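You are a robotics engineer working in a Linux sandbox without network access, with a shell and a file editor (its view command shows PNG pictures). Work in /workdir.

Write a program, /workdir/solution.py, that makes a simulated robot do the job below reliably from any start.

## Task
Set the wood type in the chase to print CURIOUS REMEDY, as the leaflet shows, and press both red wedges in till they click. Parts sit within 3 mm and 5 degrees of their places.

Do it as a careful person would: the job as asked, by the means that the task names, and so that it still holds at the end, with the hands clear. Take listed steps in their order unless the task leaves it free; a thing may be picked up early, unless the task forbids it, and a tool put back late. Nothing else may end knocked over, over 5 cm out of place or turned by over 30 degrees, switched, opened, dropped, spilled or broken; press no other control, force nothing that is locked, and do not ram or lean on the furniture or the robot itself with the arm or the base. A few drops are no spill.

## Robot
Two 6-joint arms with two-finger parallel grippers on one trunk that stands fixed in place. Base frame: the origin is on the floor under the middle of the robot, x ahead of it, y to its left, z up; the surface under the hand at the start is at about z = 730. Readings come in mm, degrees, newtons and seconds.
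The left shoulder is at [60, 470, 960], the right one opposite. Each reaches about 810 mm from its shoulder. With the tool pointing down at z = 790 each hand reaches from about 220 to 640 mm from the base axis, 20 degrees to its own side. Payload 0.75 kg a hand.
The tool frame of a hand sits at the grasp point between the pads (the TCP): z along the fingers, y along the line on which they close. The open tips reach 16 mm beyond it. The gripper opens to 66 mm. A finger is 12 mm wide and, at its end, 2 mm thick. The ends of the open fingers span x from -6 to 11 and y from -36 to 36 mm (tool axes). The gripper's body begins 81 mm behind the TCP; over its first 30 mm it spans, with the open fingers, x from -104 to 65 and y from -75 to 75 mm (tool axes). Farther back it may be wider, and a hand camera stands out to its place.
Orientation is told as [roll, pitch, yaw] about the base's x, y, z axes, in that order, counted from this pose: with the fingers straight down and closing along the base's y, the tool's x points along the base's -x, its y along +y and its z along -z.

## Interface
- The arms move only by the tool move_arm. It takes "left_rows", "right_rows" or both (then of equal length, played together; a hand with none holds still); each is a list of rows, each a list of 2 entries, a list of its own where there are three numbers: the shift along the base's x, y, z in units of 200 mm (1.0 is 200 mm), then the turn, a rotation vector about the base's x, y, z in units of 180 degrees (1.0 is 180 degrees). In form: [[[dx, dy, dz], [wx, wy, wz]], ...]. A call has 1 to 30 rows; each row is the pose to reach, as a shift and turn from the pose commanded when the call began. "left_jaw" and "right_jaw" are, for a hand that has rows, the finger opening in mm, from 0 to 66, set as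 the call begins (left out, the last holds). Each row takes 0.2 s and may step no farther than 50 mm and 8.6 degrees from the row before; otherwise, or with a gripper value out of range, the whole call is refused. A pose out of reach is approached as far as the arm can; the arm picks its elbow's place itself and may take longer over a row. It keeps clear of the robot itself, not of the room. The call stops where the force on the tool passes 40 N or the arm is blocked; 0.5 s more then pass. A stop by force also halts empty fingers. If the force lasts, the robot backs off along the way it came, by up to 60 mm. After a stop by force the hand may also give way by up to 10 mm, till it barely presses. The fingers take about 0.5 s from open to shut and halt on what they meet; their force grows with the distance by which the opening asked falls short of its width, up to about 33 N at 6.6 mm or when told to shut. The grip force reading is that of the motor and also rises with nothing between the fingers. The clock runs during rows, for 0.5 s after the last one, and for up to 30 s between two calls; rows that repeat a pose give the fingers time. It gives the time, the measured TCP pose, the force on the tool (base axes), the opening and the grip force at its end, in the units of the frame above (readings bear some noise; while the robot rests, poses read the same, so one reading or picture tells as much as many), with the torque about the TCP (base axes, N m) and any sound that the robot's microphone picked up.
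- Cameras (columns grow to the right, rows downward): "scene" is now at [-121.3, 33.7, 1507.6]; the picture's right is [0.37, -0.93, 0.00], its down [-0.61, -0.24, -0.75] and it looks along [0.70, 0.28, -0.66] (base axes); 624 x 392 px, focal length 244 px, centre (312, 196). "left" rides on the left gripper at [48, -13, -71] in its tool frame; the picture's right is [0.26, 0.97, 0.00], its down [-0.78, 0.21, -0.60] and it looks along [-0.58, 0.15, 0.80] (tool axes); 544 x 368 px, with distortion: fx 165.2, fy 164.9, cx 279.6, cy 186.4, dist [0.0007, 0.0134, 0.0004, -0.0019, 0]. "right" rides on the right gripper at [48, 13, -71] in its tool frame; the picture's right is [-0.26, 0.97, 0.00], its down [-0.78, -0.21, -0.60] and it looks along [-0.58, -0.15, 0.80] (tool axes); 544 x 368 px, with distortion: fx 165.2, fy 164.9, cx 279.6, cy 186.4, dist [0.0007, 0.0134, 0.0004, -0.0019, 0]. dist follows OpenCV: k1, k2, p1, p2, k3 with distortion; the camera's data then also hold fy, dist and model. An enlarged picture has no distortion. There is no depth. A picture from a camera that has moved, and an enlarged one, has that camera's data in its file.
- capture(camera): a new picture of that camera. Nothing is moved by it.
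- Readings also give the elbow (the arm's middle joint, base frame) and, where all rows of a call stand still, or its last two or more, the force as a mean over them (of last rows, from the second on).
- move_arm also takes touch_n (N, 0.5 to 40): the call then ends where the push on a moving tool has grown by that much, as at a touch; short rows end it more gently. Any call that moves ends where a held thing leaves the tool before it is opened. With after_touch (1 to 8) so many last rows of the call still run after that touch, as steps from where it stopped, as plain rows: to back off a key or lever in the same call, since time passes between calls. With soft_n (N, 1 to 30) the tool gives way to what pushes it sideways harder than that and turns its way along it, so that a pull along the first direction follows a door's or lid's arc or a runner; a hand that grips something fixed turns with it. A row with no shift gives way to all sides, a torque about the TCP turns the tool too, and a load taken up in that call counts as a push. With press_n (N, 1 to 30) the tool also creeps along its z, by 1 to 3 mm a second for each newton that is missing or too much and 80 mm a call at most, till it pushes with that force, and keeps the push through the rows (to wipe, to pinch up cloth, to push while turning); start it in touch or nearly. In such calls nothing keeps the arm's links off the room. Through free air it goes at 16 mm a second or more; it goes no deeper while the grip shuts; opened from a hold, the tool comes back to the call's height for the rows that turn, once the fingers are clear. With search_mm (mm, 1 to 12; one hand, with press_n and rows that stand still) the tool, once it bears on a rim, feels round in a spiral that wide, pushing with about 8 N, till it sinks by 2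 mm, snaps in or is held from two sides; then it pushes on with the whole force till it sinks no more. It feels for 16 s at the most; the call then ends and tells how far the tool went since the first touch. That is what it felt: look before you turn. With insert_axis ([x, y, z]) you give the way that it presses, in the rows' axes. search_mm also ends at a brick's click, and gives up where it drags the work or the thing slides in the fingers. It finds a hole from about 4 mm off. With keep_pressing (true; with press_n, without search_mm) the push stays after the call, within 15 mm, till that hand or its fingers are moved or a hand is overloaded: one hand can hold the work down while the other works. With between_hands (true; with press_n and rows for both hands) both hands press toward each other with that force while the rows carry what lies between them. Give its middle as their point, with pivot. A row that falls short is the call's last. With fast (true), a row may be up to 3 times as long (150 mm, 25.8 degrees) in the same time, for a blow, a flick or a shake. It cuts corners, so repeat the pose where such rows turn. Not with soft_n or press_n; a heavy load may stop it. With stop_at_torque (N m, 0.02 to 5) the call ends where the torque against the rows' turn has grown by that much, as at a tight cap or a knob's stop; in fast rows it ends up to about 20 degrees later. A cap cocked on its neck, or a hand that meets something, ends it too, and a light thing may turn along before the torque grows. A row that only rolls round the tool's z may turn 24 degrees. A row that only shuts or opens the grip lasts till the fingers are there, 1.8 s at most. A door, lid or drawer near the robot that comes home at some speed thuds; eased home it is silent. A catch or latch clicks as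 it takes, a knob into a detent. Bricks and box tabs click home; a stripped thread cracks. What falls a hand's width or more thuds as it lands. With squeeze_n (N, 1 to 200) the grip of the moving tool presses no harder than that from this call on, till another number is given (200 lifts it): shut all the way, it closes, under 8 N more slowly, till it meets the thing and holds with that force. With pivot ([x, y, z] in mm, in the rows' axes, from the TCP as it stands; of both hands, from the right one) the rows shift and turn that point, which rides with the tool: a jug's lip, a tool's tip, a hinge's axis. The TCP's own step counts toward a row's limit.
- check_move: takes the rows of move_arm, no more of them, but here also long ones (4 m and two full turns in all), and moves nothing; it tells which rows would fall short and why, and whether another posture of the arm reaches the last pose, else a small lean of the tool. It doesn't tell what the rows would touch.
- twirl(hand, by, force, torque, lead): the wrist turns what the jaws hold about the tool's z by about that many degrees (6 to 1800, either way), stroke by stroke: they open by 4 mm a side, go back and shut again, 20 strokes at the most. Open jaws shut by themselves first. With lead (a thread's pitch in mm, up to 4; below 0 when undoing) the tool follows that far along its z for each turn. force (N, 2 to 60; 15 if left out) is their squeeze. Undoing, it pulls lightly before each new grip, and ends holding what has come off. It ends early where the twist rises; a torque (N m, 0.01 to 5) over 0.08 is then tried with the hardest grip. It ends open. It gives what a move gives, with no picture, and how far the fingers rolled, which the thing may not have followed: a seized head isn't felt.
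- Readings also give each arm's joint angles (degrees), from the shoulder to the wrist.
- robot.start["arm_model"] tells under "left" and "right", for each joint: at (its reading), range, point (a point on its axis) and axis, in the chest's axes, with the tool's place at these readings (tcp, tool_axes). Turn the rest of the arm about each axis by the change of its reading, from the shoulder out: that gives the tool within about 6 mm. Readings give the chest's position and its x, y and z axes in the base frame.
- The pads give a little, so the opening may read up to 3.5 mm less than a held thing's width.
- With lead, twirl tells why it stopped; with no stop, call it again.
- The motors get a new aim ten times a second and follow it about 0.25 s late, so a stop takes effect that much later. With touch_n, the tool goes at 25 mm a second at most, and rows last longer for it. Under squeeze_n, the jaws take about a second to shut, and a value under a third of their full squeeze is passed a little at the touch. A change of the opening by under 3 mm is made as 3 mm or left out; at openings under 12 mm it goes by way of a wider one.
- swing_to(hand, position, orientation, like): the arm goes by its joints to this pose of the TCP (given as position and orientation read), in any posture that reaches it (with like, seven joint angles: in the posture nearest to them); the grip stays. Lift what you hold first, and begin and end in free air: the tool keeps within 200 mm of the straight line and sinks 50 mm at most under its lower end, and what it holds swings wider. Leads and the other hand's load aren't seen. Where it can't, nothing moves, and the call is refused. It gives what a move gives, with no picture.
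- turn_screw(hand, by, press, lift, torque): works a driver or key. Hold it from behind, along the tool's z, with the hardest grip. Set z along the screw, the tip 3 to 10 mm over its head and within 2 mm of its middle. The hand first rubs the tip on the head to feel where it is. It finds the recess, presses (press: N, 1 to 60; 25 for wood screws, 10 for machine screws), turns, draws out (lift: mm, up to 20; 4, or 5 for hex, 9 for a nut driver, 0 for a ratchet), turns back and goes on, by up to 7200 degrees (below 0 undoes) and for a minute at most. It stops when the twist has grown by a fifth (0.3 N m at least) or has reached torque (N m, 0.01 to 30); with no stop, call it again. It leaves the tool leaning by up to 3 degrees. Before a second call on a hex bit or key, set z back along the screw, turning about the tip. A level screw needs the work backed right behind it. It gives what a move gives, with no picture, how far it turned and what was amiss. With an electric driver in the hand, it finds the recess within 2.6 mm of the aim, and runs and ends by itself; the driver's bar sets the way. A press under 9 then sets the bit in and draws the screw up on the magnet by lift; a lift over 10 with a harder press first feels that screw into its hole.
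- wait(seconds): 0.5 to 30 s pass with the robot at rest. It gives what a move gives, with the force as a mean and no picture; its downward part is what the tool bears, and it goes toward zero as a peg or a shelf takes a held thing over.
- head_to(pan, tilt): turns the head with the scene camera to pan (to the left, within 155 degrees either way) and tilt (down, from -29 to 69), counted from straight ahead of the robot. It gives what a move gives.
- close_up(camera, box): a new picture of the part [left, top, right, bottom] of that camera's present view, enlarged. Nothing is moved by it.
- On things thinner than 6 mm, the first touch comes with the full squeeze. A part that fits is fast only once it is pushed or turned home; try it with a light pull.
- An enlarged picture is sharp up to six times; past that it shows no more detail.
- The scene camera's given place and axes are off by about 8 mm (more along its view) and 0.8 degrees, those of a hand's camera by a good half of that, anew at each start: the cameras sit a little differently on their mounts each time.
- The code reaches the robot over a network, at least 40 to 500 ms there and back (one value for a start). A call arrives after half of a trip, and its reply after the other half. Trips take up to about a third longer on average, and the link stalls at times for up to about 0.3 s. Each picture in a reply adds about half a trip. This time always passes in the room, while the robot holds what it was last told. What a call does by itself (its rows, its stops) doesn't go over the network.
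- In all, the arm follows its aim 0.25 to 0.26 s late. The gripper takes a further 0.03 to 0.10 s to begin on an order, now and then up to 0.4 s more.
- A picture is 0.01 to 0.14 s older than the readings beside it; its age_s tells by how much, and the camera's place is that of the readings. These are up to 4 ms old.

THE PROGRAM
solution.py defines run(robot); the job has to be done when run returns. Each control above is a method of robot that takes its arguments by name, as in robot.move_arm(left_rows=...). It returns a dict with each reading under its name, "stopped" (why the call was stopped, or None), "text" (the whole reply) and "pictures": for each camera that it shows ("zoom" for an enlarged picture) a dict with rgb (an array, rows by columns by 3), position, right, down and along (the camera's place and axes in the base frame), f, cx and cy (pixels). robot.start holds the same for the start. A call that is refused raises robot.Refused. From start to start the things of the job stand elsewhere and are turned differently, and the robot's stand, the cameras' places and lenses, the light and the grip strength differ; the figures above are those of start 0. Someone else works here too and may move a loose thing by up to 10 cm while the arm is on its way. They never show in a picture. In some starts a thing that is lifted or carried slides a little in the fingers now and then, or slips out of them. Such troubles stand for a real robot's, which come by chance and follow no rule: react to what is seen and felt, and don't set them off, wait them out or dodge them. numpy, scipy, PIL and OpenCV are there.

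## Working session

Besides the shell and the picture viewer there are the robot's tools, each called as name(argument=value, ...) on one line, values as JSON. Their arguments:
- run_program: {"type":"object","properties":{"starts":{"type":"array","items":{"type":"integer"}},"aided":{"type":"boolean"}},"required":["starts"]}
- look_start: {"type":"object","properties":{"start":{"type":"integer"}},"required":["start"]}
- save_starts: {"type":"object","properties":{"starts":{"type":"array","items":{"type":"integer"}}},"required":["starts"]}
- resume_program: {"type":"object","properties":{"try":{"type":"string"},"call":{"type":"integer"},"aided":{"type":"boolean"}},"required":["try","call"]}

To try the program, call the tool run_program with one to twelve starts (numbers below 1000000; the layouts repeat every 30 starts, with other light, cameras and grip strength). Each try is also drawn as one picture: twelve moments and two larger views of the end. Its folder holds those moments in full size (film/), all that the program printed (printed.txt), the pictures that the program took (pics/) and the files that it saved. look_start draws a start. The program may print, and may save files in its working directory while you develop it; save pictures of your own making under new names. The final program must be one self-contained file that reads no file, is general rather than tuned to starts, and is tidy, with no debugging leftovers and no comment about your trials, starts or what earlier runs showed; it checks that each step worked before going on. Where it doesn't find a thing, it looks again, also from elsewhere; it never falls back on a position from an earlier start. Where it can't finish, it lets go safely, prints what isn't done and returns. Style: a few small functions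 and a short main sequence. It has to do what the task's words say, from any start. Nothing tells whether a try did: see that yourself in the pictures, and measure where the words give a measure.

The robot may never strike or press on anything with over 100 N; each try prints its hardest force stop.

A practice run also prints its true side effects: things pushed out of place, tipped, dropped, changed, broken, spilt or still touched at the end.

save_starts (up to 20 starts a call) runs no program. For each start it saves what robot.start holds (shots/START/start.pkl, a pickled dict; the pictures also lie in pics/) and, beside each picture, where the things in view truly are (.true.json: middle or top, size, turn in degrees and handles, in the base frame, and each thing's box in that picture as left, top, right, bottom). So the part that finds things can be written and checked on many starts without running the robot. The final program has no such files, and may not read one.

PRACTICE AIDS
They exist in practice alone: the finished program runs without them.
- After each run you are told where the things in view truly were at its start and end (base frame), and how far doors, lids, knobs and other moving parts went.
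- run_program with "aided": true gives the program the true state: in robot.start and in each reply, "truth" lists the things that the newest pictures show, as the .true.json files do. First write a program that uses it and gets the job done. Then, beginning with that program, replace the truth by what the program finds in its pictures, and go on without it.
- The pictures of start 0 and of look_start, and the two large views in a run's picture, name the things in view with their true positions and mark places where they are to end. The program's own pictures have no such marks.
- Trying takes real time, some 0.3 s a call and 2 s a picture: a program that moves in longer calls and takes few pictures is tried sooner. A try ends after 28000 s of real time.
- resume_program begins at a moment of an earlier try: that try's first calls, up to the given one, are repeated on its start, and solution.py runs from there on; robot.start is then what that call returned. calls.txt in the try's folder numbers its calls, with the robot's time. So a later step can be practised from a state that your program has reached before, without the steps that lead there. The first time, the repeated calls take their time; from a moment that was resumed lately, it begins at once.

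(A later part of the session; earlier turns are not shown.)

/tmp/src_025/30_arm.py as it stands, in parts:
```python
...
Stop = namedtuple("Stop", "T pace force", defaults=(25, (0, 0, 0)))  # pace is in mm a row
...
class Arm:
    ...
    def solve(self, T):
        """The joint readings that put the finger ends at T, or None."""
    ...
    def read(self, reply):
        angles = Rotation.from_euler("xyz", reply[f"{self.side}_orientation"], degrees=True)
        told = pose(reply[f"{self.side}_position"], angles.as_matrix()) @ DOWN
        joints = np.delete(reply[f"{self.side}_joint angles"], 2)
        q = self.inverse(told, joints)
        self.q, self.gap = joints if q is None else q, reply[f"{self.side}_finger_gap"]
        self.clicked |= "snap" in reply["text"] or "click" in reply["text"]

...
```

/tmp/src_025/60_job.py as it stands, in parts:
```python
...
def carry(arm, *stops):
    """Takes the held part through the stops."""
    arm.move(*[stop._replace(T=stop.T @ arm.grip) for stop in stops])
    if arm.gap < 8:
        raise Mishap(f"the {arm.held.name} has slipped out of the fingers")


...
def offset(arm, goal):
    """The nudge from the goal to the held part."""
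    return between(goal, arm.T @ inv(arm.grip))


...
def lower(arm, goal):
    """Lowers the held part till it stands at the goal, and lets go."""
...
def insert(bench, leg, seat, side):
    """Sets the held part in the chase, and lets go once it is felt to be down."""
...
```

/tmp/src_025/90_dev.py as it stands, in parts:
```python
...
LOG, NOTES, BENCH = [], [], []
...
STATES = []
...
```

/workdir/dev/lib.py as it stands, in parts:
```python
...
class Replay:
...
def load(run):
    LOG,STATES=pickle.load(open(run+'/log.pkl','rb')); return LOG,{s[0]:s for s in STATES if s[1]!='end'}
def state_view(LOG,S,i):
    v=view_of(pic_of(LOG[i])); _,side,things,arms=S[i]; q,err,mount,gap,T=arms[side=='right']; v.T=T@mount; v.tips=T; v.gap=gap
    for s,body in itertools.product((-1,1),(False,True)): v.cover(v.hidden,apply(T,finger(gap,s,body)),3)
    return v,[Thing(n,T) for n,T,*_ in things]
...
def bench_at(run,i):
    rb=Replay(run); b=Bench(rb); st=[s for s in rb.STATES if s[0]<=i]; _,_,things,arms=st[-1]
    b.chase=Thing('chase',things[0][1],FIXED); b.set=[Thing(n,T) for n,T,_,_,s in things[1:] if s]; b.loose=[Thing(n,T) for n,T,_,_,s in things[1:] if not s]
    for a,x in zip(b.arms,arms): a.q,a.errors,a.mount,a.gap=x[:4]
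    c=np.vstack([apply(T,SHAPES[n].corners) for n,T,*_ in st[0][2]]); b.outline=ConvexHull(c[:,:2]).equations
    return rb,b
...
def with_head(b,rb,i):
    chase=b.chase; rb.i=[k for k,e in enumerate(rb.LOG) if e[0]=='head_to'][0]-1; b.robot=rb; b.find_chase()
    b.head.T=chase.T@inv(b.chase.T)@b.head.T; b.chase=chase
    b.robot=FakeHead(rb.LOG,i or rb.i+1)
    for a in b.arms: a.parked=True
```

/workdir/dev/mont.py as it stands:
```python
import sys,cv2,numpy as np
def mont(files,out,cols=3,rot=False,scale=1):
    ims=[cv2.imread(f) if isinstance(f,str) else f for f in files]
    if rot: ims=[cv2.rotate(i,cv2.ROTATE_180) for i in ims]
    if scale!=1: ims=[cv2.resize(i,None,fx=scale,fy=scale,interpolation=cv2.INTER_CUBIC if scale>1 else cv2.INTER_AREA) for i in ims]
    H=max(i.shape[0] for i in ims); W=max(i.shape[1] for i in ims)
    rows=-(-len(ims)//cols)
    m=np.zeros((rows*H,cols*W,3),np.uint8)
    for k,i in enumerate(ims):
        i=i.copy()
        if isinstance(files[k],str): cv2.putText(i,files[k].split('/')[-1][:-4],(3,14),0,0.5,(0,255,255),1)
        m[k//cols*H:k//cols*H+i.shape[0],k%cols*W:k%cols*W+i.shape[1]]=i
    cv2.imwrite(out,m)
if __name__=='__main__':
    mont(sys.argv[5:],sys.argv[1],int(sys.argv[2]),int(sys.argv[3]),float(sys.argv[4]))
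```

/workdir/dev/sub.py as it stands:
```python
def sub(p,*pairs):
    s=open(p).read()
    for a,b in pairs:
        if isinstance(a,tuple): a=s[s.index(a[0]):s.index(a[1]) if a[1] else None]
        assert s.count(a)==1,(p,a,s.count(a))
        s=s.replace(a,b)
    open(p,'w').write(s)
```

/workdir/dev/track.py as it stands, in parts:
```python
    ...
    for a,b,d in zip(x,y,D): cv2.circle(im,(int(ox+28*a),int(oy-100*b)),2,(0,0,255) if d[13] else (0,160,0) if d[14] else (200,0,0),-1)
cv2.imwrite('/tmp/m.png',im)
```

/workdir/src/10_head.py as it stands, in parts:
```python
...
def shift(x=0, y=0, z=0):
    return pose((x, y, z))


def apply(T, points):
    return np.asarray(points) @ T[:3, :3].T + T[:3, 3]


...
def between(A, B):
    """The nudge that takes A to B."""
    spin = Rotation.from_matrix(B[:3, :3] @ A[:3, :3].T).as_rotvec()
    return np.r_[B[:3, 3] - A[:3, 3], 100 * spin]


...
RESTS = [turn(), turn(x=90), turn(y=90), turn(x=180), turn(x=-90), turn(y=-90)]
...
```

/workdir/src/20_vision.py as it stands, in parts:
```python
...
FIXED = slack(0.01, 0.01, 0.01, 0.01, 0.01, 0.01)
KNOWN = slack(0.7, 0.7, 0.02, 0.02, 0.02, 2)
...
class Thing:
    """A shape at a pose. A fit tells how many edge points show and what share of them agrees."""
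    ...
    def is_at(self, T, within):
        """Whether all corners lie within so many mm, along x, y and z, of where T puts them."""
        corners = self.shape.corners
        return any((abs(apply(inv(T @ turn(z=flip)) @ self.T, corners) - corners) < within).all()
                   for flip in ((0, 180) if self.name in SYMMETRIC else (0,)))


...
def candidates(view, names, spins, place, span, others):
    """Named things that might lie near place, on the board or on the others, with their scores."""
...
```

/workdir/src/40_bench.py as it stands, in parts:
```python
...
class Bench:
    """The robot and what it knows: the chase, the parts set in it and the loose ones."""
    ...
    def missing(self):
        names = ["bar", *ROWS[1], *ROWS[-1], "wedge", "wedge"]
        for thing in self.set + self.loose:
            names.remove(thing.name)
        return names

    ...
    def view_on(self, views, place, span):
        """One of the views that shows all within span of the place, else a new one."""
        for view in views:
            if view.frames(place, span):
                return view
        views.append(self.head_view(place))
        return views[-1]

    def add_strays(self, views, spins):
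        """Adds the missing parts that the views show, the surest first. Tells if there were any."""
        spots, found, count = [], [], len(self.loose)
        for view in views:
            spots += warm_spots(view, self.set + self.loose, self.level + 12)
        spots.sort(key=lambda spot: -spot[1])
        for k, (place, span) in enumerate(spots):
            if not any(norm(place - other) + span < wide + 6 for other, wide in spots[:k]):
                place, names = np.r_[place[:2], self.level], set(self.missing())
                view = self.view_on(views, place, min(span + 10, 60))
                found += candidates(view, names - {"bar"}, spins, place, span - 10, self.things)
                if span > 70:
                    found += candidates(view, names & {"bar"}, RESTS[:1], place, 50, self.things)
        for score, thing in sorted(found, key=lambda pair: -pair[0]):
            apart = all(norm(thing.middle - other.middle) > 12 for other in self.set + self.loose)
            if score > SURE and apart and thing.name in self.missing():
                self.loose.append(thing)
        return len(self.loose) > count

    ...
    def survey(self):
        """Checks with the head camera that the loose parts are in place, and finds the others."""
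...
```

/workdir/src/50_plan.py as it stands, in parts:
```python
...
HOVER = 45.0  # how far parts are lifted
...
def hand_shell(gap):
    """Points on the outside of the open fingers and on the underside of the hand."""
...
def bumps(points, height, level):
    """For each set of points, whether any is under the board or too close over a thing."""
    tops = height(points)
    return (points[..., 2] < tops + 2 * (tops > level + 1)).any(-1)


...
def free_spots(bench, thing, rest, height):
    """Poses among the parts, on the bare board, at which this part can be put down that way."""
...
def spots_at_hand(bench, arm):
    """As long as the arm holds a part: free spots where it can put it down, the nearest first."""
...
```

```bash
cd /workdir && cat src/50_plan.py src/60_job.py src/90_dev.py
```

```text
# ---------------------------------------------------------------- choosing grips and routes

DEPTH = 5.5  # how far the finger ends reach below a part's top
HOVER = 45.0  # how far parts are lifted
Leg = namedtuple("Leg", "cost thing arm grip width opening goal last")


class Grips:
    """Ways to hold a part: poses of the finger ends in its frame, with their widths and costs."""

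    def __init__(self, name, rests=(0,)):
        shape, rows, bar = SHAPES[name], {}, name == "bar"
        lying = [shape.lying(spin) for spin in RESTS]
        for rest, yaw, along, lean, roll in itertools.product(
                rests, (90, -90) if bar else (90, -90, 0, 180), (45, 95) if bar else (0,),
                range(-25, 51, 5), range(-15 if bar else -20, 16 if bar else 21, 5)):
            size = abs(RESTS[rest][:3, :3]) @ shape.size
            width = size[0] if abs(yaw) == 90 else size[1]
            opening = round(width) + (16 if roll == 0 else 12)
            depth = DEPTH + width / 2 * np.tan(np.radians(abs(roll))) + max(0, abs(lean) - 25) / 8
            T = (shift(0, -along * np.sign(yaw), size[2] - depth - 3 * bar)
                 @ turn(z=yaw) @ turn(x=roll) @ turn(y=-lean) @ DOWN)
            shell = hand_shell(opening)
            T[2, 3] += max(0, 0.2 - apply(T, shell)[:, 2].min())
            plain = abs(yaw) == 90 and along < 50
            cost = (lean / 25) ** 2 + (roll / 8) ** 2 + (not plain) + 0.3 * (lean < 0)
            if T[2, 3] < size[2] - 4:
                T = inv(lying[rest]) @ T
                rows[rest, yaw, along, lean, roll] = (
                    T, width, opening, apply(T, shell), cost,
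                    plain and rest == roll == 0 and -20 <= lean <= 30)
        keys = [key for key in rows if (*key[:4], 0) in rows]
        (self.poses, self.widths, self.openings, self.shells, self.costs,
         self.for_setting) = map(np.array, zip(*[rows[key] for key in keys]))
        # Once it is lifted, the pads square a part up: then it is held without the roll.
        self.squared = [keys.index((*key[:4], 0)) for key in keys]


@cache
def hand_shell(gap):
    """Points on the outside of the open fingers and on the underside of the hand."""
    ends = np.array([finger(gap, side).reshape(2, 4, 3) for side in (-1, 1)])
    fingers = [(1 - s) * ends[:, 0] + s * ends[:, 1] for s in (0, 0.15, 0.3, 0.5, 1)]
    return np.vstack([np.reshape(fingers, (-1, 3)), box((-22, 22), range(-75, 76, 30), (-94,)),
                      box((45, 62), (-25, 0, 25), (-87,)),
                      box((-109, -85, -60), (-30, 0, 30), (-92,))])


def bumps(points, height, level):
    """For each set of points, whether any is under the board or too close over a thing."""
    tops = height(points)
    return (points[..., 2] < tops + 2 * (tops > level + 1)).any(-1)


def grip_costs(bench, grips, T, height=None):
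    """For each arm and grip, how awkward it is with the part at T; infinite if it cannot be."""
    tools, costs = T @ grips.poses, []
    for arm in bench.arms:
        foot, _ = arm.frames(arm.errors)
        wrists = tools[:, :3, 3] - HAND * tools[:, :3, 2] - apply(foot, arm.points[1])
        bend = np.degrees(np.arccos(np.minimum(norm(wrists, axis=1) / SPAN, 1)))
        slope = np.degrees(np.arcsin(wrists[:, 2] / norm(wrists, axis=1)))
        outward = (tools[:, :2, 2] * wrists[:, :2]).sum(1) / norm(wrists[:, :2], axis=1)
        droop = np.degrees(np.arctan2(-tools[:, 2, 2], outward))
        # Degrees to spare at the elbow, the shoulder and the wrist.
        spare = np.min([bend - 9, slope + bend + arm.errors[7] - 10.5, slope - bend + droop - 14], 0)
        costs.append(np.where(spare > 0, np.maximum(0, 8 - spare) ** 2 / 16, np.inf))
    costs = np.array(costs)
    if height:
        usable = np.flatnonzero(np.isfinite(costs).any(0))
        costs[:, usable[bumps(apply(T, grips.shells[usable]), height, bench.level)]] = np.inf
    return costs


def free_spots(bench, thing, rest, height):
    """Poses among the parts, on the bare board, at which this part can be put down that way."""
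    x, y, _ = abs(RESTS[rest][:3, :3]) @ thing.shape.size / 2 + 8
    outline = box(np.linspace(-x, x, 7), np.linspace(-y, y, 7 + int(y / 5)), (0,))
    lying = thing.shape.lying(RESTS[rest])
    for x, y in itertools.product(range(300, 700, 20), range(-400, 600, 25)):
        for yaw in range(0, 360, 45) if (bench.outline @ (x, y, 1)).max() < -5 else ():
            T = shift(x, y, bench.level) @ turn(z=yaw)
            if height(apply(T, outline)).max() < bench.level + 1:
                yield T @ lying


def route(bench, thing, seat):
    """The next leg of a part's best way to its seat. Other legs turn it over or pass it on."""
    rests = (0, 1, 3) if thing.rest == 3 else {0, thing.rest}
    grips, height = Grips(thing.name, rests), relief_map(bench.besides(thing), bench.level, 4)
    seats = [seat, seat @ turn(z=180)] if thing.name in SYMMETRIC else [seat]
    start = grip_costs(bench, grips, thing.T, height) + grips.costs
    finish = [np.where(grips.for_setting, grip_costs(bench, grips, T), np.inf) for T in seats]
    goals, costs = seats, np.array(finish)
    if (start + costs).min() > 5:
        spots = [T for rest in rests for T in free_spots(bench, thing, rest, height)]
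        there = np.array([grip_costs(bench, grips, T, height) for T in spots])
        there = there.reshape(-1, *start.shape)
        for _ in range(1 + len(rests)):
            onward = 3 + (there + grips.costs + costs.min(0)).min((1, 2))
            goals = seats + spots
            costs = np.r_[finish, there[..., grips.squared] + onward[:, None, None]]
    ways = np.array([between(thing.T, goal) for goal in goals])
    toil = norm(ways[:, :3], axis=1) / 300 + abs(ways[:, 5]) * (thing.shape.size[1] / 1500) ** 2
    total = start + costs + toil[:, None, None]
    for index in np.argsort(total, axis=None)[:300]:
        g, a, k = np.unravel_index(index, total.shape)
        ends = [shift(z=z) @ T for z in (0, HOVER)
                for T in (thing.T @ grips.poses[k], goals[g] @ grips.poses[grips.squared[k]])]
        if total[g, a, k] < np.inf and all(bench.arms[a].solve(T) is not None for T in ends):
            return Leg(total[g, a, k], thing, bench.arms[a], grips.poses[k], grips.widths[k],
                       grips.openings[k], goals[g], g < len(seats))
    return None


def spots_at_hand(bench, arm):
    """As long as the arm holds a part: free spots where it can put it down, the nearest first."""
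    if arm.held is None:
        return
    thing, height = arm.held, relief_map(bench.besides(arm.held), bench.level, 4)
    thing.T = here = arm.T @ inv(arm.grip)
    spots = free_spots(bench, thing, thing.rest, height)
    for T in sorted(spots, key=lambda T: norm(between(here, T))):
        if arm.held is None or arm.gap < 8:
            return
        hand = apply(shift(z=3) @ T @ arm.grip, hand_shell(round(arm.gap) + 13))
        if not bumps(hand, height, bench.level) and all(
                arm.solve(shift(z=z) @ T @ arm.grip) is not None for z in (-1, HOVER)):
            yield T


# ---------------------------------------------------------------- handling the parts


def note(*words):
    pass


def approach(bench, leg):
    """Takes the open hand over the part and looks. Tells whether it is right above it."""
    arm, thing = leg.arm, leg.thing
    bench.clear_for(arm)
    arm.move(Stop(shift(z=HOVER) @ thing.T @ leg.grip, 35), jaw=leg.opening)
    view = bench.look(arm)
    note("find", thing.name, int(thing.shown), thing.agrees)
    if thing.agrees < 0.45 and not bench.measure(view, thing, ROUGH, 0.5):
        raise Mishap(f"the {thing.name} is not where it was")
    return norm(between(arm.T, shift(z=HOVER) @ thing.T @ leg.grip)[:3]) < 7


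def pick(leg):
    """Grips the part and lifts it."""
    arm, thing = leg.arm, leg.thing
    grasp = thing.T @ leg.grip
    arm.move(Stop(shift(z=14) @ grasp, 12), Stop(grasp, 4))
    note("down", between(grasp, arm.T))
    if between(grasp, arm.T)[2] > 5:
        raise Mishap(f"the fingers did not get down beside the {thing.name}")
    arm.settle(grasp, (3, 3, 1.5))
    grip = inv(thing.T) @ arm.T
    across = np.round(grip[:3, 1])
    spin = 100 * np.cross(grip[:3, 1], across)
    arm.held, arm.grip = thing, nudge(grip, np.r_[-across * (across @ grip[:3, 3]), spin])
    arm.move(Stop(shift(z=HOVER) @ arm.T, 10), jaw=0, pause=4)
    note("lifted", arm.gap, between(leg.grip, arm.grip))
    if not -5 < arm.gap - leg.width < 6:
        raise Mishap(f"the fingers do not hold the {thing.name}")


def carry(arm, *stops):
    """Takes the held part through the stops."""
    arm.move(*[stop._replace(T=stop.T @ arm.grip) for stop in stops])
    if arm.gap < 8:
        raise Mishap(f"the {arm.held.name} has slipped out of the fingers")


def check_grip(bench, arm):
    """Measures how the held part sits between the fingers."""
    view, thing = bench.look(arm), arm.held
    thing.T = arm.T @ inv(arm.grip)
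    if not bench.measure(view, thing, arm.play()):
        raise Mishap(f"the {thing.name} sits askew in the fingers")
    grip = inv(thing.T) @ arm.T
    note("grip", between(arm.grip, grip), thing.agrees)
    if thing.name == "bar":  # its ends are too far off to show a slide along it
        grip[1, 3] = arm.grip[1, 3]
    arm.grip = grip


def offset(arm, goal):
    """The nudge from the goal to the held part."""
    return between(goal, arm.T @ inv(arm.grip))


def let_go(arm):
    arm.held.T, arm.held = arm.T @ inv(arm.grip), None
    arm.move(Stop(shift(z=10) @ arm.T, 4), Stop(shift(z=HOVER) @ arm.T, 14),
             jaw=arm.gap + 13, pause=3)


def lower(arm, goal):
    """Lowers the held part till it stands at the goal, and lets go."""
    thing = arm.held
    carry(arm, Stop(shift(z=10) @ goal, 12), Stop(shift(z=-1) @ goal, 3, (0, 0, -1.5)))
    note("put", offset(arm, goal))
    if offset(arm, goal)[2] > 8:
        carry(arm, Stop(shift(z=HOVER) @ goal))
        raise Mishap(f"something lies where the {thing.name} was to be put")
    let_go(arm)
    thing.T, thing.slack = pose((*thing.T[:2, 3], goal[2, 3]), goal[:3, :3]), VAGUE


def put_down(bench, leg):
    """Puts the held part on the board, for the other hand or for another grip."""
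    carry(leg.arm, Stop(shift(z=HOVER) @ leg.goal))
    bench.look(leg.arm)
    lower(leg.arm, leg.goal)
    bench.look(leg.arm)
    note("stands", between(leg.goal, leg.thing.T), leg.thing.agrees)
    leg.thing.slack = ROUGH


def way_in(leg, seat, side, attempt):
    """Stops that rest a part on the rim, one edge low, and slide it till it drops into its seat.

    Further stops wiggle it along its row. Each attempt starts from a slightly different place.
    """
    flip = inv(seat) @ leg.goal

    def stop(x, y, z, pace, force=(0, 0, 0), spin=(0, 0, 0)):
        T = seat @ shift(side * x, y, z) @ turn(spin[0], -side * spin[1], spin[2]) @ flip
        return Stop(T, pace, seat[:3, :3] @ np.multiply(force, (side, 1, 1)))

    if leg.thing.name == "bar":
        end = np.sign(leg.grip[1, 3] * flip[1, 1])
        y, tilt = end * (-2.5, -0.5, -4.5, 1.5)[attempt], (0.5 * end, 11, 0)
        return [stop(4.5, y, 39, 25, spin=tilt), stop(4.5, y, 20, 6, spin=tilt),
                stop(4.5, y, 7.5, 3, (0, 0, -3), tilt),
                stop(4.5, y + 4 * end, 7, 1.5, (0, 4 * end, -3), tilt),
                stop(-1, end, 6, 1.2, (-3, 1.5 * end, -4), tilt),
                stop(-0.5, 0, -1, 2, (-2, 0, -4))], []
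    y, tilt = (1.5 if leg.thing.name == "wedge" else 6) + (0, 2, -1, 4)[attempt], (0, 3, 0)
    return ([stop(5, y, 39, 25, spin=tilt), stop(5, y, 28, 8, spin=tilt),
             stop(5, y, 8, 4, (0, 0, -1), tilt), stop(-1.5, y, 6, 1.5, (-2, 0, -2), tilt),
             stop(0, y, -1, 2.5, (0, 0, -3)), stop(0, -1, -1, 2, (0, -2, -1))],
            [stop(0, -1, -1, 2, (0, -5, -3), (0, 0, yaw)) for yaw in (-2, 2, -1, 1, 0)])


def insert(bench, leg, seat, side):
    """Sets the held part in the chase, and lets go once it is felt to be down."""
    arm, name = leg.arm, leg.thing.name
    for attempt in range(4):
        (hover, near, *inward), wiggles = way_in(leg, seat, side, attempt)
        carry(arm, hover)
        check_grip(bench, arm)
        carry(arm, near)
        if name in ("bar", "wedge"):
            arm.settle(near.T @ arm.grip, (2, 1, 3))
        note("near", offset(arm, leg.goal))
        carry(arm, *inward)
        note("home", offset(arm, leg.goal))
        x, y, z, _, _, yaw = offset(arm, leg.goal)
        if z < (9 if name == "wedge" else 3) and (name != "bar" or max(abs(x), abs(yaw)) < 3):
            if name in SORTS and y > 1.5:
                carry(arm, *wiggles)
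                note("wiggled", offset(arm, leg.goal))
            return let_go(arm)
        arm.move(Stop(shift(z=25) @ arm.T, 6))
    raise Mishap(f"the {name} does not go down into the chase")


def check_seat(bench, leg):
    """Looks where the part has come to lie."""
    thing = leg.thing
    thing.T, thing.slack = leg.goal, KNOWN
    seen = bench.measure(bench.look(leg.arm), thing, slack(1.5, 2, 2, 3, 3, 3))
    note("left", between(leg.goal, thing.T), thing.agrees, seen)
    if not seen:
        raise Mishap(f"the {thing.name} does not show in its place")
    thing.slack = TOSSED


def press(bench, wedge, seat):
    """Presses on the wedge with shut fingers, harder and harder. Tells whether it has clicked."""
    grips = Grips("wedge")
    costs = grip_costs(bench, grips, wedge.T) + np.where(grips.for_setting, grips.costs, np.inf)
    a, k = np.unravel_index(costs.argmin(), costs.shape)
    arm, axes = bench.arms[a], (wedge.T @ grips.poses[k])[:3, :3]
    top, home = [pose(apply(T, (0, 0, wedge.shape.size[2])), axes) for T in (wedge.T, seat)]
    if not arm.clicked:
        bench.clear_for(arm)
        arm.move(Stop(shift(z=HOVER) @ top, 35), jaw=0)
        bench.look(arm)
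        arm.move(Stop(shift(z=7) @ top, 10))
        arm.settle(shift(z=7) @ top, (3, 1.2, 3))
        for force in (8, 13, 18, 22):
            if not arm.clicked:
                arm.move(Stop(home, 3, (0, 0, -force)))
                note("press", force, between(home, arm.T), arm.clicked)
        arm.move(Stop(shift(z=HOVER) @ top, 10))
    return arm.clicked


def free_hands(bench):
    """Puts down any part that is still held, on a free spot nearby, and parks the hands."""
    for arm in bench.arms:
        for spot in itertools.islice(spots_at_hand(bench, arm), 0, 80, 10):
            with suppress(Mishap):
                carry(arm, Stop(shift(z=HOVER) @ spot))
                lower(arm, spot)
        arm.held = None
        bench.park(arm)


def seats():
    """Each part in the leaflet's order, with its seat in the chase and the side of its row."""
    yield "bar", shift(z=FLOOR), 1
    for side, names in ROWS.items():
        edge = -INNER_Y
        for name in names:
            width = SORTS[name][0]
            yield name, shift(side * ROW_X, edge + width / 2, FLOOR), side
            edge += width
    for side in ROWS:
        yield "wedge", shift(side * ROW_X, INNER_Y - 8.5, FLOOR), side


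def advance(bench, name, seat, side):
    """Takes a part of that name one leg on its way. Tells whether one is in the seat by then."""
    if name in bench.missing():
        bench.search(name)
    parts = [thing for thing in bench.loose if thing.name == name]
    for thing in parts:
        if (thing.is_at(seat, SEATED) if name != "wedge" else
                thing.is_at(seat, (4, 6, 10)) and press(bench, thing, seat)):
            thing.T = min(seat, seat @ turn(z=180), key=lambda T: norm(between(T, thing.T)))
            thing.slack = KNOWN
            bench.loose.remove(thing)
            bench.set.append(thing)
            return True
    legs = [leg for leg in (route(bench, thing, seat) for thing in parts) if leg]
    if not legs:
        raise Mishap(f"no {name} was found within reach")
    leg = min(legs, key=lambda leg: leg.cost)
    note("LEG", name, leg.arm.side, leg.cost, leg.thing.T[:3, 3], "->", leg.goal[:3, 3], (leg.thing.T @ leg.grip)[:3, 2])
    if approach(bench, leg):
        pick(leg)
        if leg.last:
            insert(bench, leg, seat, side)
            check_seat(bench, leg)
        else:
            put_down(bench, leg)
    return False


def set_part(bench, name, seat, side):
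    """Brings a part of that name to its seat, and starts afresh after each mishap."""
    troubles, afresh = [], False
    for arm in bench.arms:
        arm.clicked = False
    for _ in range(20):
        try:
            if afresh:
                free_hands(bench)
                bench.survey()
                note("missing", bench.missing())
            afresh = False
            if advance(bench, name, seat, side):
                return
        except (Mishap, bench.robot.Refused) as mishap:
            note("MISHAP", mishap)
            troubles, afresh = troubles + [str(mishap)], True
            if troubles.count(troubles[-1]) > 4:
                break
    raise Mishap(troubles[-1] if afresh else f"the {name} does not stay in its place")


def run(robot):
    bench = Bench(robot)
    try:
        for arm in bench.arms:
            bench.park(arm)
            arm.find_fingers()
        bench.find_chase()
        bench.survey()
        note("missing", bench.missing())
        for arm in reversed(bench.arms):
            bench.calibrate(arm)
            note("calibrated", arm.errors)
        for name, seat, side in seats():
            set_part(bench, name, bench.chase.T @ seat, side)
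        free_hands(bench)
        astray = [thing.name for thing in bench.gone(bench.set[1:], [])]  # the rows hide the bar
        if astray:
            raise Mishap(f"these do not show in their places: {', '.join(astray)}")
        print("Both rows are set and both wedges have clicked.")
    except (Mishap, robot.Refused) as mishap:
        note("END", mishap)
        unset = [thing.name for thing in bench.loose] + bench.missing()
        print(f"Not finished: {mishap}. Not set: {', '.join(unset) or 'nothing'}.")
        with suppress(Mishap, robot.Refused):
            free_hands(bench)




# ================================================================ development only
import pickle, time, traceback, sys
np.set_printoptions(precision=1, suppress=True, linewidth=200)
LOG, NOTES, BENCH = [], [], []
class Logged:
    def __init__(s, robot): s.robot = robot; s.start = robot.start; s.Refused = robot.Refused; LOG.append(('start', {}, robot.start))
    def __getattr__(s, name):
        def f(**kw):
            r = getattr(s.robot, name)(**kw); LOG.append((name, kw, r)); return r
        return f
def note(*words):
    NOTES.append('%4d ' % (len(LOG) - 1) + ' '.join('%.2f' % w if isinstance(w, float) else str(w) for w in words))
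_look, _init, _run = Bench.look, Bench.__init__, run
STATES = []
def _snap(b, tag):
    STATES.append((len(LOG) - 1, tag, [(t.name, t.T, t.shown, t.agrees, t in b.set) for t in b.things if t], [(a.q, a.errors, a.mount, a.gap, a.T) for a in b.arms]))
def look(self, arm, *a, **k):
    try: return _look(self, arm, *a, **k)
    finally: _snap(self, arm.side)
SENDS = []
_send = Arm.send
def send(self, aims, jaw=None):
    q0, a0 = self.q, self.aim
    try: return _send(self, aims, jaw)
    finally: SENDS.append((len(LOG) - 1, self.side, sys._getframe(1).f_code.co_name, q0, a0, np.array(aims), self.q, 0, self.T, self.held and self.held.name, sys._getframe(1).f_locals.get('force')))
Arm.send = send
def init(self, robot): _init(self, robot); BENCH.append(self)
Bench.look, Bench.__init__ = look, init
def run(robot):
    t0 = time.process_time()
    try: _run(Logged(robot))
    except Exception:
        NOTES.append(traceback.format_exc()); print('CRASH', traceback.format_exc()[-300:])
    _snap(BENCH[0], 'end')
    NOTES.append('cpu %.0f' % (time.process_time() - t0))
    open('notes.txt', 'w').write('\n'.join(NOTES) + '\n')
    pickle.dump((LOG, STATES), open('log.pkl', 'wb')); pickle.dump(SENDS, open('sends.pkl', 'wb'))
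```

```bash
cd /workdir && cat dev/lib.py dev/sub.py dev/tilted.py /tmp/a.py dev/drop_test.py dev/scatter.py; ls runs | tail -30; nproc
```

```text
import sys,glob,pickle,time
sys.path.insert(0,'/workdir/dev')
for _f in sorted(glob.glob('/workdir/src/[0-8]*.py')): exec(compile(open(_f).read(),_f,'exec'))
from mont import mont
np.set_printoptions(precision=2,suppress=True,linewidth=170)
def draw(view,things,scale=1,reach=2):
    owner,own,px,n,a,b=visible_edges(view,things)
    im=view.image.clip(0,255).astype('u1')[:,:,::-1].copy(); im[view.hidden>0]//=2; im[view.hidden>0,0]+=50
    im=cv2.resize(im,None,fx=scale,fy=scale,interpolation=cv2.INTER_CUBIC)
    if len(px)==0: return im
    pl,sc=find_edges(view,px,n,a,b,reach); k=np.arange(len(px)),(sc/(1+pl**2)).argmax(1); off,ok=pl[k],sc[k]>0
    for u,o,e in zip(px,ok,abs(off)):
        cv2.circle(im,tuple(np.round(((u+.5)*scale-.5)*16).astype(int)),10,(0,255,0) if o and e<.7 else (0,255,255) if o else (0,0,255),-1,cv2.LINE_AA,4)
    return im
def pic_of(e): return list(e[2]['pictures'].values())[0]
def yaw_of(T): return np.degrees(np.arctan2(T[1,0],T[0,0]))
class Replay:
    class Refused(Exception): pass
    def __init__(s,run):
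        s.LOG,s.STATES=pickle.load(open(run+'/log.pkl','rb')); s.start=s.LOG[0][2]; s.i=0
    def __getattr__(s,name):
        def f(**kw):
            s.i+=1
            if s.i>=len(s.LOG) or s.LOG[s.i][0]!=name: raise EOFError((s.i,name))
            return s.LOG[s.i][2]
        return f
def last_run(): return sorted(glob.glob('/workdir/runs/*'))[-1]
def load(run):
    LOG,STATES=pickle.load(open(run+'/log.pkl','rb')); return LOG,{s[0]:s for s in STATES if s[1]!='end'}
def state_view(LOG,S,i):
    v=view_of(pic_of(LOG[i])); _,side,things,arms=S[i]; q,err,mount,gap,T=arms[side=='right']; v.T=T@mount; v.tips=T; v.gap=gap
    for s,body in itertools.product((-1,1),(False,True)): v.cover(v.hidden,apply(T,finger(gap,s,body)),3)
    return v,[Thing(n,T) for n,T,*_ in things]
def crop(im,u,h):
    u=np.array(u).astype(int).clip(h,np.array(im.shape[1::-1])-h); return im[u[1]-h:u[1]+h,u[0]-h:u[0]+h]
def bench_at(run,i):
    rb=Replay(run); b=Bench(rb); st=[s for s in rb.STATES if s[0]<=i]; _,_,things,arms=st[-1]
    b.chase=Thing('chase',things[0][1],FIXED); b.set=[Thing(n,T) for n,T,_,_,s in things[1:] if s]; b.loose=[Thing(n,T) for n,T,_,_,s in things[1:] if not s]
    for a,x in zip(b.arms,arms): a.q,a.errors,a.mount,a.gap=x[:4]
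    c=np.vstack([apply(T,SHAPES[n].corners) for n,T,*_ in st[0][2]]); b.outline=ConvexHull(c[:,:2]).equations
    return rb,b
class FakeHead:
    """Serves head close-ups from a mosaic of the logged ones that follow call i."""
    def __init__(s,LOG,i):
        s.full=[pic_of(e) for e in LOG if e[0]=='capture'][0]; s.n=0
        s.big=cv2.resize(s.full['rgb'],None,fx=5,fy=5,interpolation=cv2.INTER_CUBIC)
        while not(LOG[i][0]=='close_up' and LOG[i][1]['camera']=='scene'): i+=1
        while i<len(LOG) and LOG[i][0]=='close_up':
            p=pic_of(LOG[i]); k=5*s.full['f']/p['f']
            M=np.array([[k,0,5*s.full['cx']-.5-k*(p['cx']-.5)],[0,k,5*s.full['cy']-.5-k*(p['cy']-.5)]])
            cv2.warpAffine(p['rgb'],M,s.big.shape[1::-1],s.big,cv2.INTER_CUBIC,cv2.BORDER_TRANSPARENT); i+=1
    def close_up(s,camera,box):
        s.n+=1; l,t,r,b=[5*x for x in box]; p=dict(s.full); p.pop('dist',None)
        p.update(rgb=s.big[t:b,l:r].copy(),f=5*p['f'],cx=5*p['cx']-l,cy=5*p['cy']-t); return {'pictures':{'zoom':p}}
def with_head(b,rb,i):
    chase=b.chase; rb.i=[k for k,e in enumerate(rb.LOG) if e[0]=='head_to'][0]-1; b.robot=rb; b.find_chase()
    b.head.T=chase.T@inv(b.chase.T)@b.head.T; b.chase=chase
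    b.robot=FakeHead(rb.LOG,i or rb.i+1)
    for a in b.arms: a.parked=True
def sub(p,*pairs):
    s=open(p).read()
    for a,b in pairs:
        if isinstance(a,tuple): a=s[s.index(a[0]):s.index(a[1]) if a[1] else None]
        assert s.count(a)==1,(p,a,s.count(a))
        s=s.replace(a,b)
    open(p,'w').write(s)
exec(open('/workdir/dev/lib.py').read())
def scenes():
    for s in (44,45,46,47,52):
        run='runs/026_start%d'%s; LOG,S=load(run); dropped,headT=pickle.load(open(run+'/dropped.pkl','rb'))
        st=[x for x in S.values() if x[1]=='head'][-1]
        things=[Thing(n,T) for n,T,*_ in st[2] if n in('chase','bar')]
        view=view_of(pic_of(LOG[-2])); view.T=headT
        off=things[0].T[:3,3]-(495,190,741); cases=[]
        for t in LOG[-1][2]['truth']:
            if ('block' in t['name'] or 'wedge' in t['name']) and 70<t['centre'][1]<310:
                w=t['name'].split(); name=w[1].upper() if w[0]=='letter' else w[1] if w[0]=='red' else w[0]
                cases.append((name,np.array(t['centre'])+off,t['tilt'],t['yaw']))
        yield s,view,things,cases
def seen_place(view,c,level):
    e=view.T[:3,3]; p=e+(c-e)*(level+12-e[2])/(c[2]-e[2]); return np.r_[p[:2],level]
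def verdict(t,c,tilt,yaw):
    mid=apply(t.T,(0,0,(t.shape.size[2]+RELIEF*bool(t.shape.loops))/2))
    tl=np.degrees(np.arccos(t.T[2,2].clip(-1,1))); dy=(np.degrees(np.arctan2(-t.T[1,1],-t.T[0,1]))-yaw+90)%180-90
    return mid-c,tl-tilt,dy
exec(open('/workdir/dev/tilted.py').read())
part=int(sys.argv[1]); out=[]; k=0
K=float(sys.argv[2])
def hues(image): return (np.log(image + 20) @ (np.eye(3)-K/3)).astype(np.float32)
for s,view,things,cases in scenes():
    for name,c,tilt,yaw in cases:
        k+=1
        if k%2!=part: continue
        spins=RESTS[:4]+[turn(23*np.cos(a),23*np.sin(a))@r for r in RESTS[:4] for a in np.arange(4)*np.pi/2]
        t0=time.time(); cs=sorted(candidates(view,[name],spins,seen_place(view,c,things[0].T[2,3]),10,things),key=lambda p:-p[0])
        d,dt,dy=verdict(cs[0][1],c,tilt,yaw)
        good=[i for i,(sc,t) in enumerate(cs) if norm(verdict(t,c,tilt,yaw)[0])<5 and abs(verdict(t,c,tilt,yaw)[1])<9]
        print(s,name,tilt,'best %.2f %.2f'%(cs[0][0],cs[0][1].agrees),d,'%.0f %.0f'%(dt,dy),'good',good[:3],['%.2f'%cs[i][0] for i in good[:1]],'%.0fs'%(time.time()-t0),flush=True)
        out.append((s,name,c,tilt,yaw,[(sc,t.T,t.agrees) for sc,t in cs]))
pickle.dump(out,open('/tmp/c%d.pkl'%part,'wb'))

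# ================================================================ practice test: drop parts on purpose
_seats, _insert, DROPPED = seats, insert, set()
def seats():
    S = list(_seats())
    return [S[i] for i in (0, 1, 2, 5, 16)]
def insert(bench, leg, seat, side):
    arm, name = leg.arm, leg.thing.name
    if name not in DROPPED and name != 'bar':
        DROPPED.add(name)
        rng = np.random.default_rng(int(1000 * abs(arm.q.sum())))
        for _ in range(30):
            T = shift(*rng.uniform(-25, 25, 2), 12) @ arm.T @ turn(y=rng.choice([-1, 1]) * rng.uniform(35, 60))
            if arm.solve(T) is not None and apply(T, hand_shell(50))[:, 2].min() > bench.level + 40:
                arm.move(Stop(T)); arm.move(Stop(T), jaw=62, pause=3); arm.held = None
                raise Mishap('dropped on purpose')
    return _insert(bench, leg, seat, side)
_survey = Bench.survey
def survey(self):
    _survey(self); note('survey', [(t.name, int(t.rest), t.middle.round().tolist(), round(float(t.agrees), 2)) for t in self.loose if t.name in DROPPED and t.name not in [s.name for s in self.set]])
    _snap(self, 'head')
Bench.survey = survey
_set_part = set_part
def set_part(bench, name, seat, side):
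    try: _set_part(bench, name, seat, side)
    except Mishap as m: note('GAVE UP', m); print('GAVE UP', m); free_hands(bench)

# ================================================================ practice test: collect pictures of dropped parts
def _run(robot):
    bench = Bench(robot)
    for arm in bench.arms:
        bench.park(arm); arm.find_fingers()
    bench.find_chase(); bench.survey()
    arm = bench.arms[0]; bench.calibrate(arm)
    rng = np.random.default_rng(int(1000 * abs(bench.chase.T[1, 3])))
    S = list(seats()); set_part(bench, 'bar', bench.chase.T @ S[0][1], 1)
    things = [t for t in bench.loose if t.T[1, 3] > 200 or t.name in 'CUM' and t.T[1, 3] > 0]
    rng.shuffle(things); dropped = []
    places = [(s * 28 + rng.normal(0, 7), y + rng.uniform(-5, 5)) for s in (1, -1) for y in (-85, -28, 28, 85)]
    for thing in things:
        if not places: break
        try:
            leg = route(bench, thing, bench.chase.T @ S[4][1])
            if not leg.last: continue
            approach(bench, leg); pick(leg)
            T = bench.chase.T @ shift(*places.pop(), rng.uniform(33, 46)) @ turn(z=rng.normal(0, 12)) @ inv(bench.chase.T @ S[4][1]) @ leg.goal
            T = pose(T[:3, 3], T[:3, :3]) @ turn(*rng.normal(0, 6, 2))
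            carry(arm, Stop(shift(z=15) @ T), Stop(T)); arm.move(Stop(arm.T), jaw=62, pause=3); arm.held = None
            bench.loose.remove(thing); dropped.append((thing.name, T))
            arm.move(Stop(shift(z=25) @ arm.T))
            note('dropped', thing.name, T[:3, 3])
        except Mishap as m:
            note('MISHAP', m); free_hands(bench); bench.survey()
    for name, T in dropped:
        with suppress(Mishap):
            arm.move(Stop(pose((*T[:2, 3], bench.level + 75)) @ turn(z=-90 * np.sign(T[1, 1])) @ turn(y=-5) @ DOWN), jaw=52); bench.look(arm)
    bench.park(arm); bench.head_view(bench.chase.middle); _snap(bench, 'head')
    robot.capture(camera='scene')
    pickle.dump((dropped, bench.head.T), open('dropped.pkl', 'wb'))
023_start38
023_start39
023_start40
023_start41
023_start42
023_start43
024_start12
024_start34
024_start36
024_start41
024_start42
024_start43
025_start44
025_start45
025_start46
025_start47
025_start48
025_start49
025_start50
025_start51
025_start52
025_start53
025_start54
025_start55
026_start44
026_start45
026_start46
026_start47
026_start49
026_start52
2
```

```bash
cd /workdir && cp -r src /tmp/src_026 && cat > /tmp/e1.py <<'EOF'
import sys; sys.path.insert(0,'/workdir/dev')
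from sub import sub
sub('src/40_bench.py',
("""                if span > 70:
                    found += candidates(view, names & {"bar"}, RESTS[:1], place, 50, self.things)
""","""                if span > 70 and "bar" in names:
                    view = self.view_on(views, place, 130)
                    found += candidates(view, ["bar"], RESTS[:1], place, 50, self.things)
"""))
sub('src/60_job.py',
("""        if z < (9 if name == "wedge" else 3) and (name != "bar" or max(abs(x), abs(yaw)) < 3):
""","""        straight = name != "bar" or max(abs(x), abs(yaw)) < 3
        if straight and z < {"wedge": 9, "bar": 2}.get(name, 3):
"""),
("""    thing.T, thing.slack = leg.goal, KNOWN
    seen =""","""    thing.T, thing.slack = leg.goal, KNOWN
    if thing.name == "bar":  # only the head sees both of its ends
        return bench.survey()
    seen ="""),
("""        for spot in itertools.islice(spots_at_hand(bench, arm), 0, 80, 10):
            with suppress(Mishap):
                carry(arm, Stop(shift(z=HOVER) @ spot))
                lower(arm, spot)
        arm.held = None
""","""        for spot in itertools.islice(spots_at_hand(bench, arm), 6):
            with suppress(Mishap):
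                carry(arm, Stop(shift(z=HOVER) @ spot))
                lower(arm, spot)
        arm.held = None
"""))
sub('src/50_plan.py',
("""    spots = free_spots(bench, thing, thing.rest, height)
    for T in sorted(spots, key=lambda T: norm(between(here, T))):
        if arm.held is None or arm.gap < 8:
            return
        hand = apply(shift(z=3) @ T @ arm.grip, hand_shell(round(arm.gap) + 13))
        if not bumps(hand, height, bench.level) and all(
                arm.solve(shift(z=z) @ T @ arm.grip) is not None for z in (-1, HOVER)):
            yield T
""","""    spots, tried = free_spots(bench, thing, thing.rest, height), []
    for T in sorted(spots, key=lambda T: norm(between(here, T))):
        if arm.held is None or arm.gap < 8:
            return
        hand = apply(shift(z=3) @ T @ arm.grip, hand_shell(round(arm.gap) + 13))
        fresh = all(norm(T[:3, 3] - place) > 24 for place in tried)
        if fresh and not bumps(hand, height, bench.level) and all(
                arm.solve(shift(z=z) @ T @ arm.grip) is not None for z in (-1, HOVER)):
            tried.append(T[:3, 3])
            yield T
"""))
EOF
python3 /tmp/e1.py; grep -n "MISHAP\|LEG bar\|put" runs/026_start49/notes.txt | head -50; ls dev; cat /tmp/b.py | head -30
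```

```text
1:  31 LEG bar left 4.09 [623.9 167.4 739.5] -> [493.7 185.1 745.4] [ 0.  -0.5 -0.9]
17:  57 MISHAP the bar does not go down into the chase
18:  59 put [ 0.1 -0.2  1.5 -0.1 -0.1 -0.4]
37:  79 LEG bar left 0.51 [600.1 199.8 739.5] -> [493.7 185.1 745.4] [ 0.  -0.1 -1. ]
53: 104 MISHAP the bar does not go down into the chase
54: 106 put [-0.9  1.4 -1.7  0.4  0.1 -0.5]
73: 126 LEG bar left 3.58 [579.1 201.4 739.5] -> [600.  225.  739.5] [-0.1 -0.1 -1. ]
77: 133 put [ 3.8 -2.3 13.4 -0.7 -1.4  0.4]
78: 134 MISHAP something lies where the bar was to be put
79: 136 put [ 3.2 -2.2 13.  -0.6 -1.3  0.4]
98: 178 MISHAP no bar was found within reach
117: 214 MISHAP no bar was found within reach
136: 250 MISHAP no bar was found within reach
155: 286 MISHAP no bar was found within reach
174: 322 MISHAP no bar was found within reach
bar_truth.py
base.py
bundle.pkl
bundle.py
conv.py
ctl.py
ctl2.py
ctl3.py
ctl4.py
drop_test.py
evalfit.py
false.py
fing.py
glyphs.pkl
glyphs.py
ident.py
kcal.py
kin0.py
lib.py
mont.py
plot.py
rect.py
retrace.py
scatter.py
scene0.py
show.py
stats.py
stiff.py
stiff2.py
sub.py
tilted.py
track.py
tune.py
vis0.pycat: /tmp/b.py: No such file or directory
```

```bash
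cd /workdir && cat > /tmp/e2.py <<'EOF'
import sys; sys.path.insert(0,'/workdir/dev')
from sub import sub
sub('src/60_job.py',
("def lower(arm, goal):","def lower(arm, goal, within=8):"),
("    if offset(arm, goal)[2] > 8:","    if offset(arm, goal)[2] > within:"),
("""        for spot in itertools.islice(spots_at_hand(bench, arm), 6):
""","""        for within, spot in zip((8, 8, 8, 8, np.inf), spots_at_hand(bench, arm)):
"""),
("                lower(arm, spot)\n","                lower(arm, spot, within)\n"))
EOF
python3 /tmp/e2.py
cat > dev/margins.py <<'EOF'
exec(open('/workdir/dev/lib.py').read())
K=float(sys.argv[1]); runs=sys.argv[2:]
def hues(image): return (np.log(image + 20) @ (np.eye(3)-K/3)).astype(np.float32)
_c=candidates; ALL=[]
def candidates(*a):
    r=list(_c(*a)); ALL.extend(r); return r
for run in runs:
    rb,b=bench_at(run,0) if False else (None,None)
    rb=Replay(run); st=rb.STATES[0]; ref=[Thing(n,T) for n,T,*_ in st[2]]
    b=Bench(rb); b.chase=Thing('chase',ref[0].T,FIXED); with_head(b,rb,0); ALL.clear(); t0=time.time()
    b.survey()
    right={}; wrong=[]
    for sc,t in ALL:
        m=[r for r in ref if r.name==t.name and t.is_at(r.T,6)]
        if m: right[m[0]]=max(right.get(m[0],0),sc)
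        else:
            near=[r for r in ref[1:] if norm(r.middle-t.middle)<15]
            wrong.append((sc,t.name,near[0] if near else None))
    marg=sorted((right.get(r,0)-sc,n,r.name) for sc,n,r in wrong if r)
    lo=sorted((v,k.name) for k,v in right.items())[:2]; st=sorted((sc,n) for sc,n,r in wrong if not r)[-1:]
    print(run[-7:],len(right),'missing',b.missing(),'low',['%.2f %s'%x for x in lo],'margin',['%.2f %s/%s'%x for x in marg[:2]],'stray',['%.2f %s'%x for x in st],'%.0fs'%(time.time()-t0),flush=True)
EOF
export OMP_NUM_THREADS=1 OPENBLAS_NUM_THREADS=1
(timeout 550 python3 dev/margins.py 0.6 runs/025_start* > /tmp/m06.txt 2>&1 &) ; timeout 550 python3 dev/margins.py 0.9 runs/025_start* > /tmp/m09.txt 2>&1; sleep 5; cat /tmp/m06.txt; echo; cat /tmp/m09.txt
```

```text
start44 18 missing [] low ['1.13 E', '1.17 wedge'] margin ['0.21 O/D', '0.21 R/E'] stray ['0.77 wedge'] 111s
start45 18 missing [] low ['1.15 E', '1.20 I'] margin ['0.22 R/E', '0.23 S/S'] stray ['0.82 wedge'] 98s
start46 18 missing [] low ['1.14 I', '1.14 E'] margin ['0.21 O/D', '0.23 R/E'] stray ['0.74 wedge'] 79s
start47 18 missing [] low ['1.14 I', '1.15 wedge'] margin ['0.18 O/D', '0.21 S/S'] stray ['0.78 wedge'] 103s
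start48 18 missing [] low ['1.12 E', '1.20 I'] margin ['0.22 R/E', '0.22 S/S'] stray ['0.81 wedge'] 111s

start44 18 missing [] low ['1.09 E', '1.18 Y'] margin ['0.12 C/E', '0.13 O/D'] stray ['0.81 wedge'] 110s
start45 18 missing [] low ['1.12 E', '1.19 M'] margin ['0.10 R/E', '0.15 U/E'] stray ['0.86 wedge'] 96s
start46 18 missing [] low ['1.11 E', '1.20 bar'] margin ['0.10 R/E', '0.12 U/E'] stray ['0.79 wedge'] 78s
start47 18 missing [] low ['1.14 S', '1.14 Y'] margin ['0.09 O/D', '0.13 S/S'] stray ['0.82 wedge'] 102s
start48 18 missing [] low ['1.19 E', '1.23 Y'] margin ['0.16 S/S', '0.16 S/S'] stray ['0.85 wedge'] 111s
```

```bash
cd /workdir && cat > /tmp/v1.py <<'EOF'
exec(open('/workdir/dev/tilted.py').read())
ims=[]
for s in (44,52):
    run='runs/026_start%d'%s; LOG,S=load(run); dropped,headT=pickle.load(open(run+'/dropped.pkl','rb'))
    idx=[i for i in sorted(S) if S[i][1]=='left'][-len(dropped):]
    for (name,T),i in list(zip(dropped,idx))[:3]:
        v,things=state_view(LOG,S,i); im=v.image.clip(0,255).astype('u1')[:,:,::-1].copy(); cv2.putText(im,'%d %s'%(s,name),(5,20),0,.7,(0,255,255),2); ims.append(im)
print(ims[0].shape)
mont(ims,'/tmp/m.png',3)
EOF
python3 /tmp/v1.py
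```

```text
(371, 544, 3)
```

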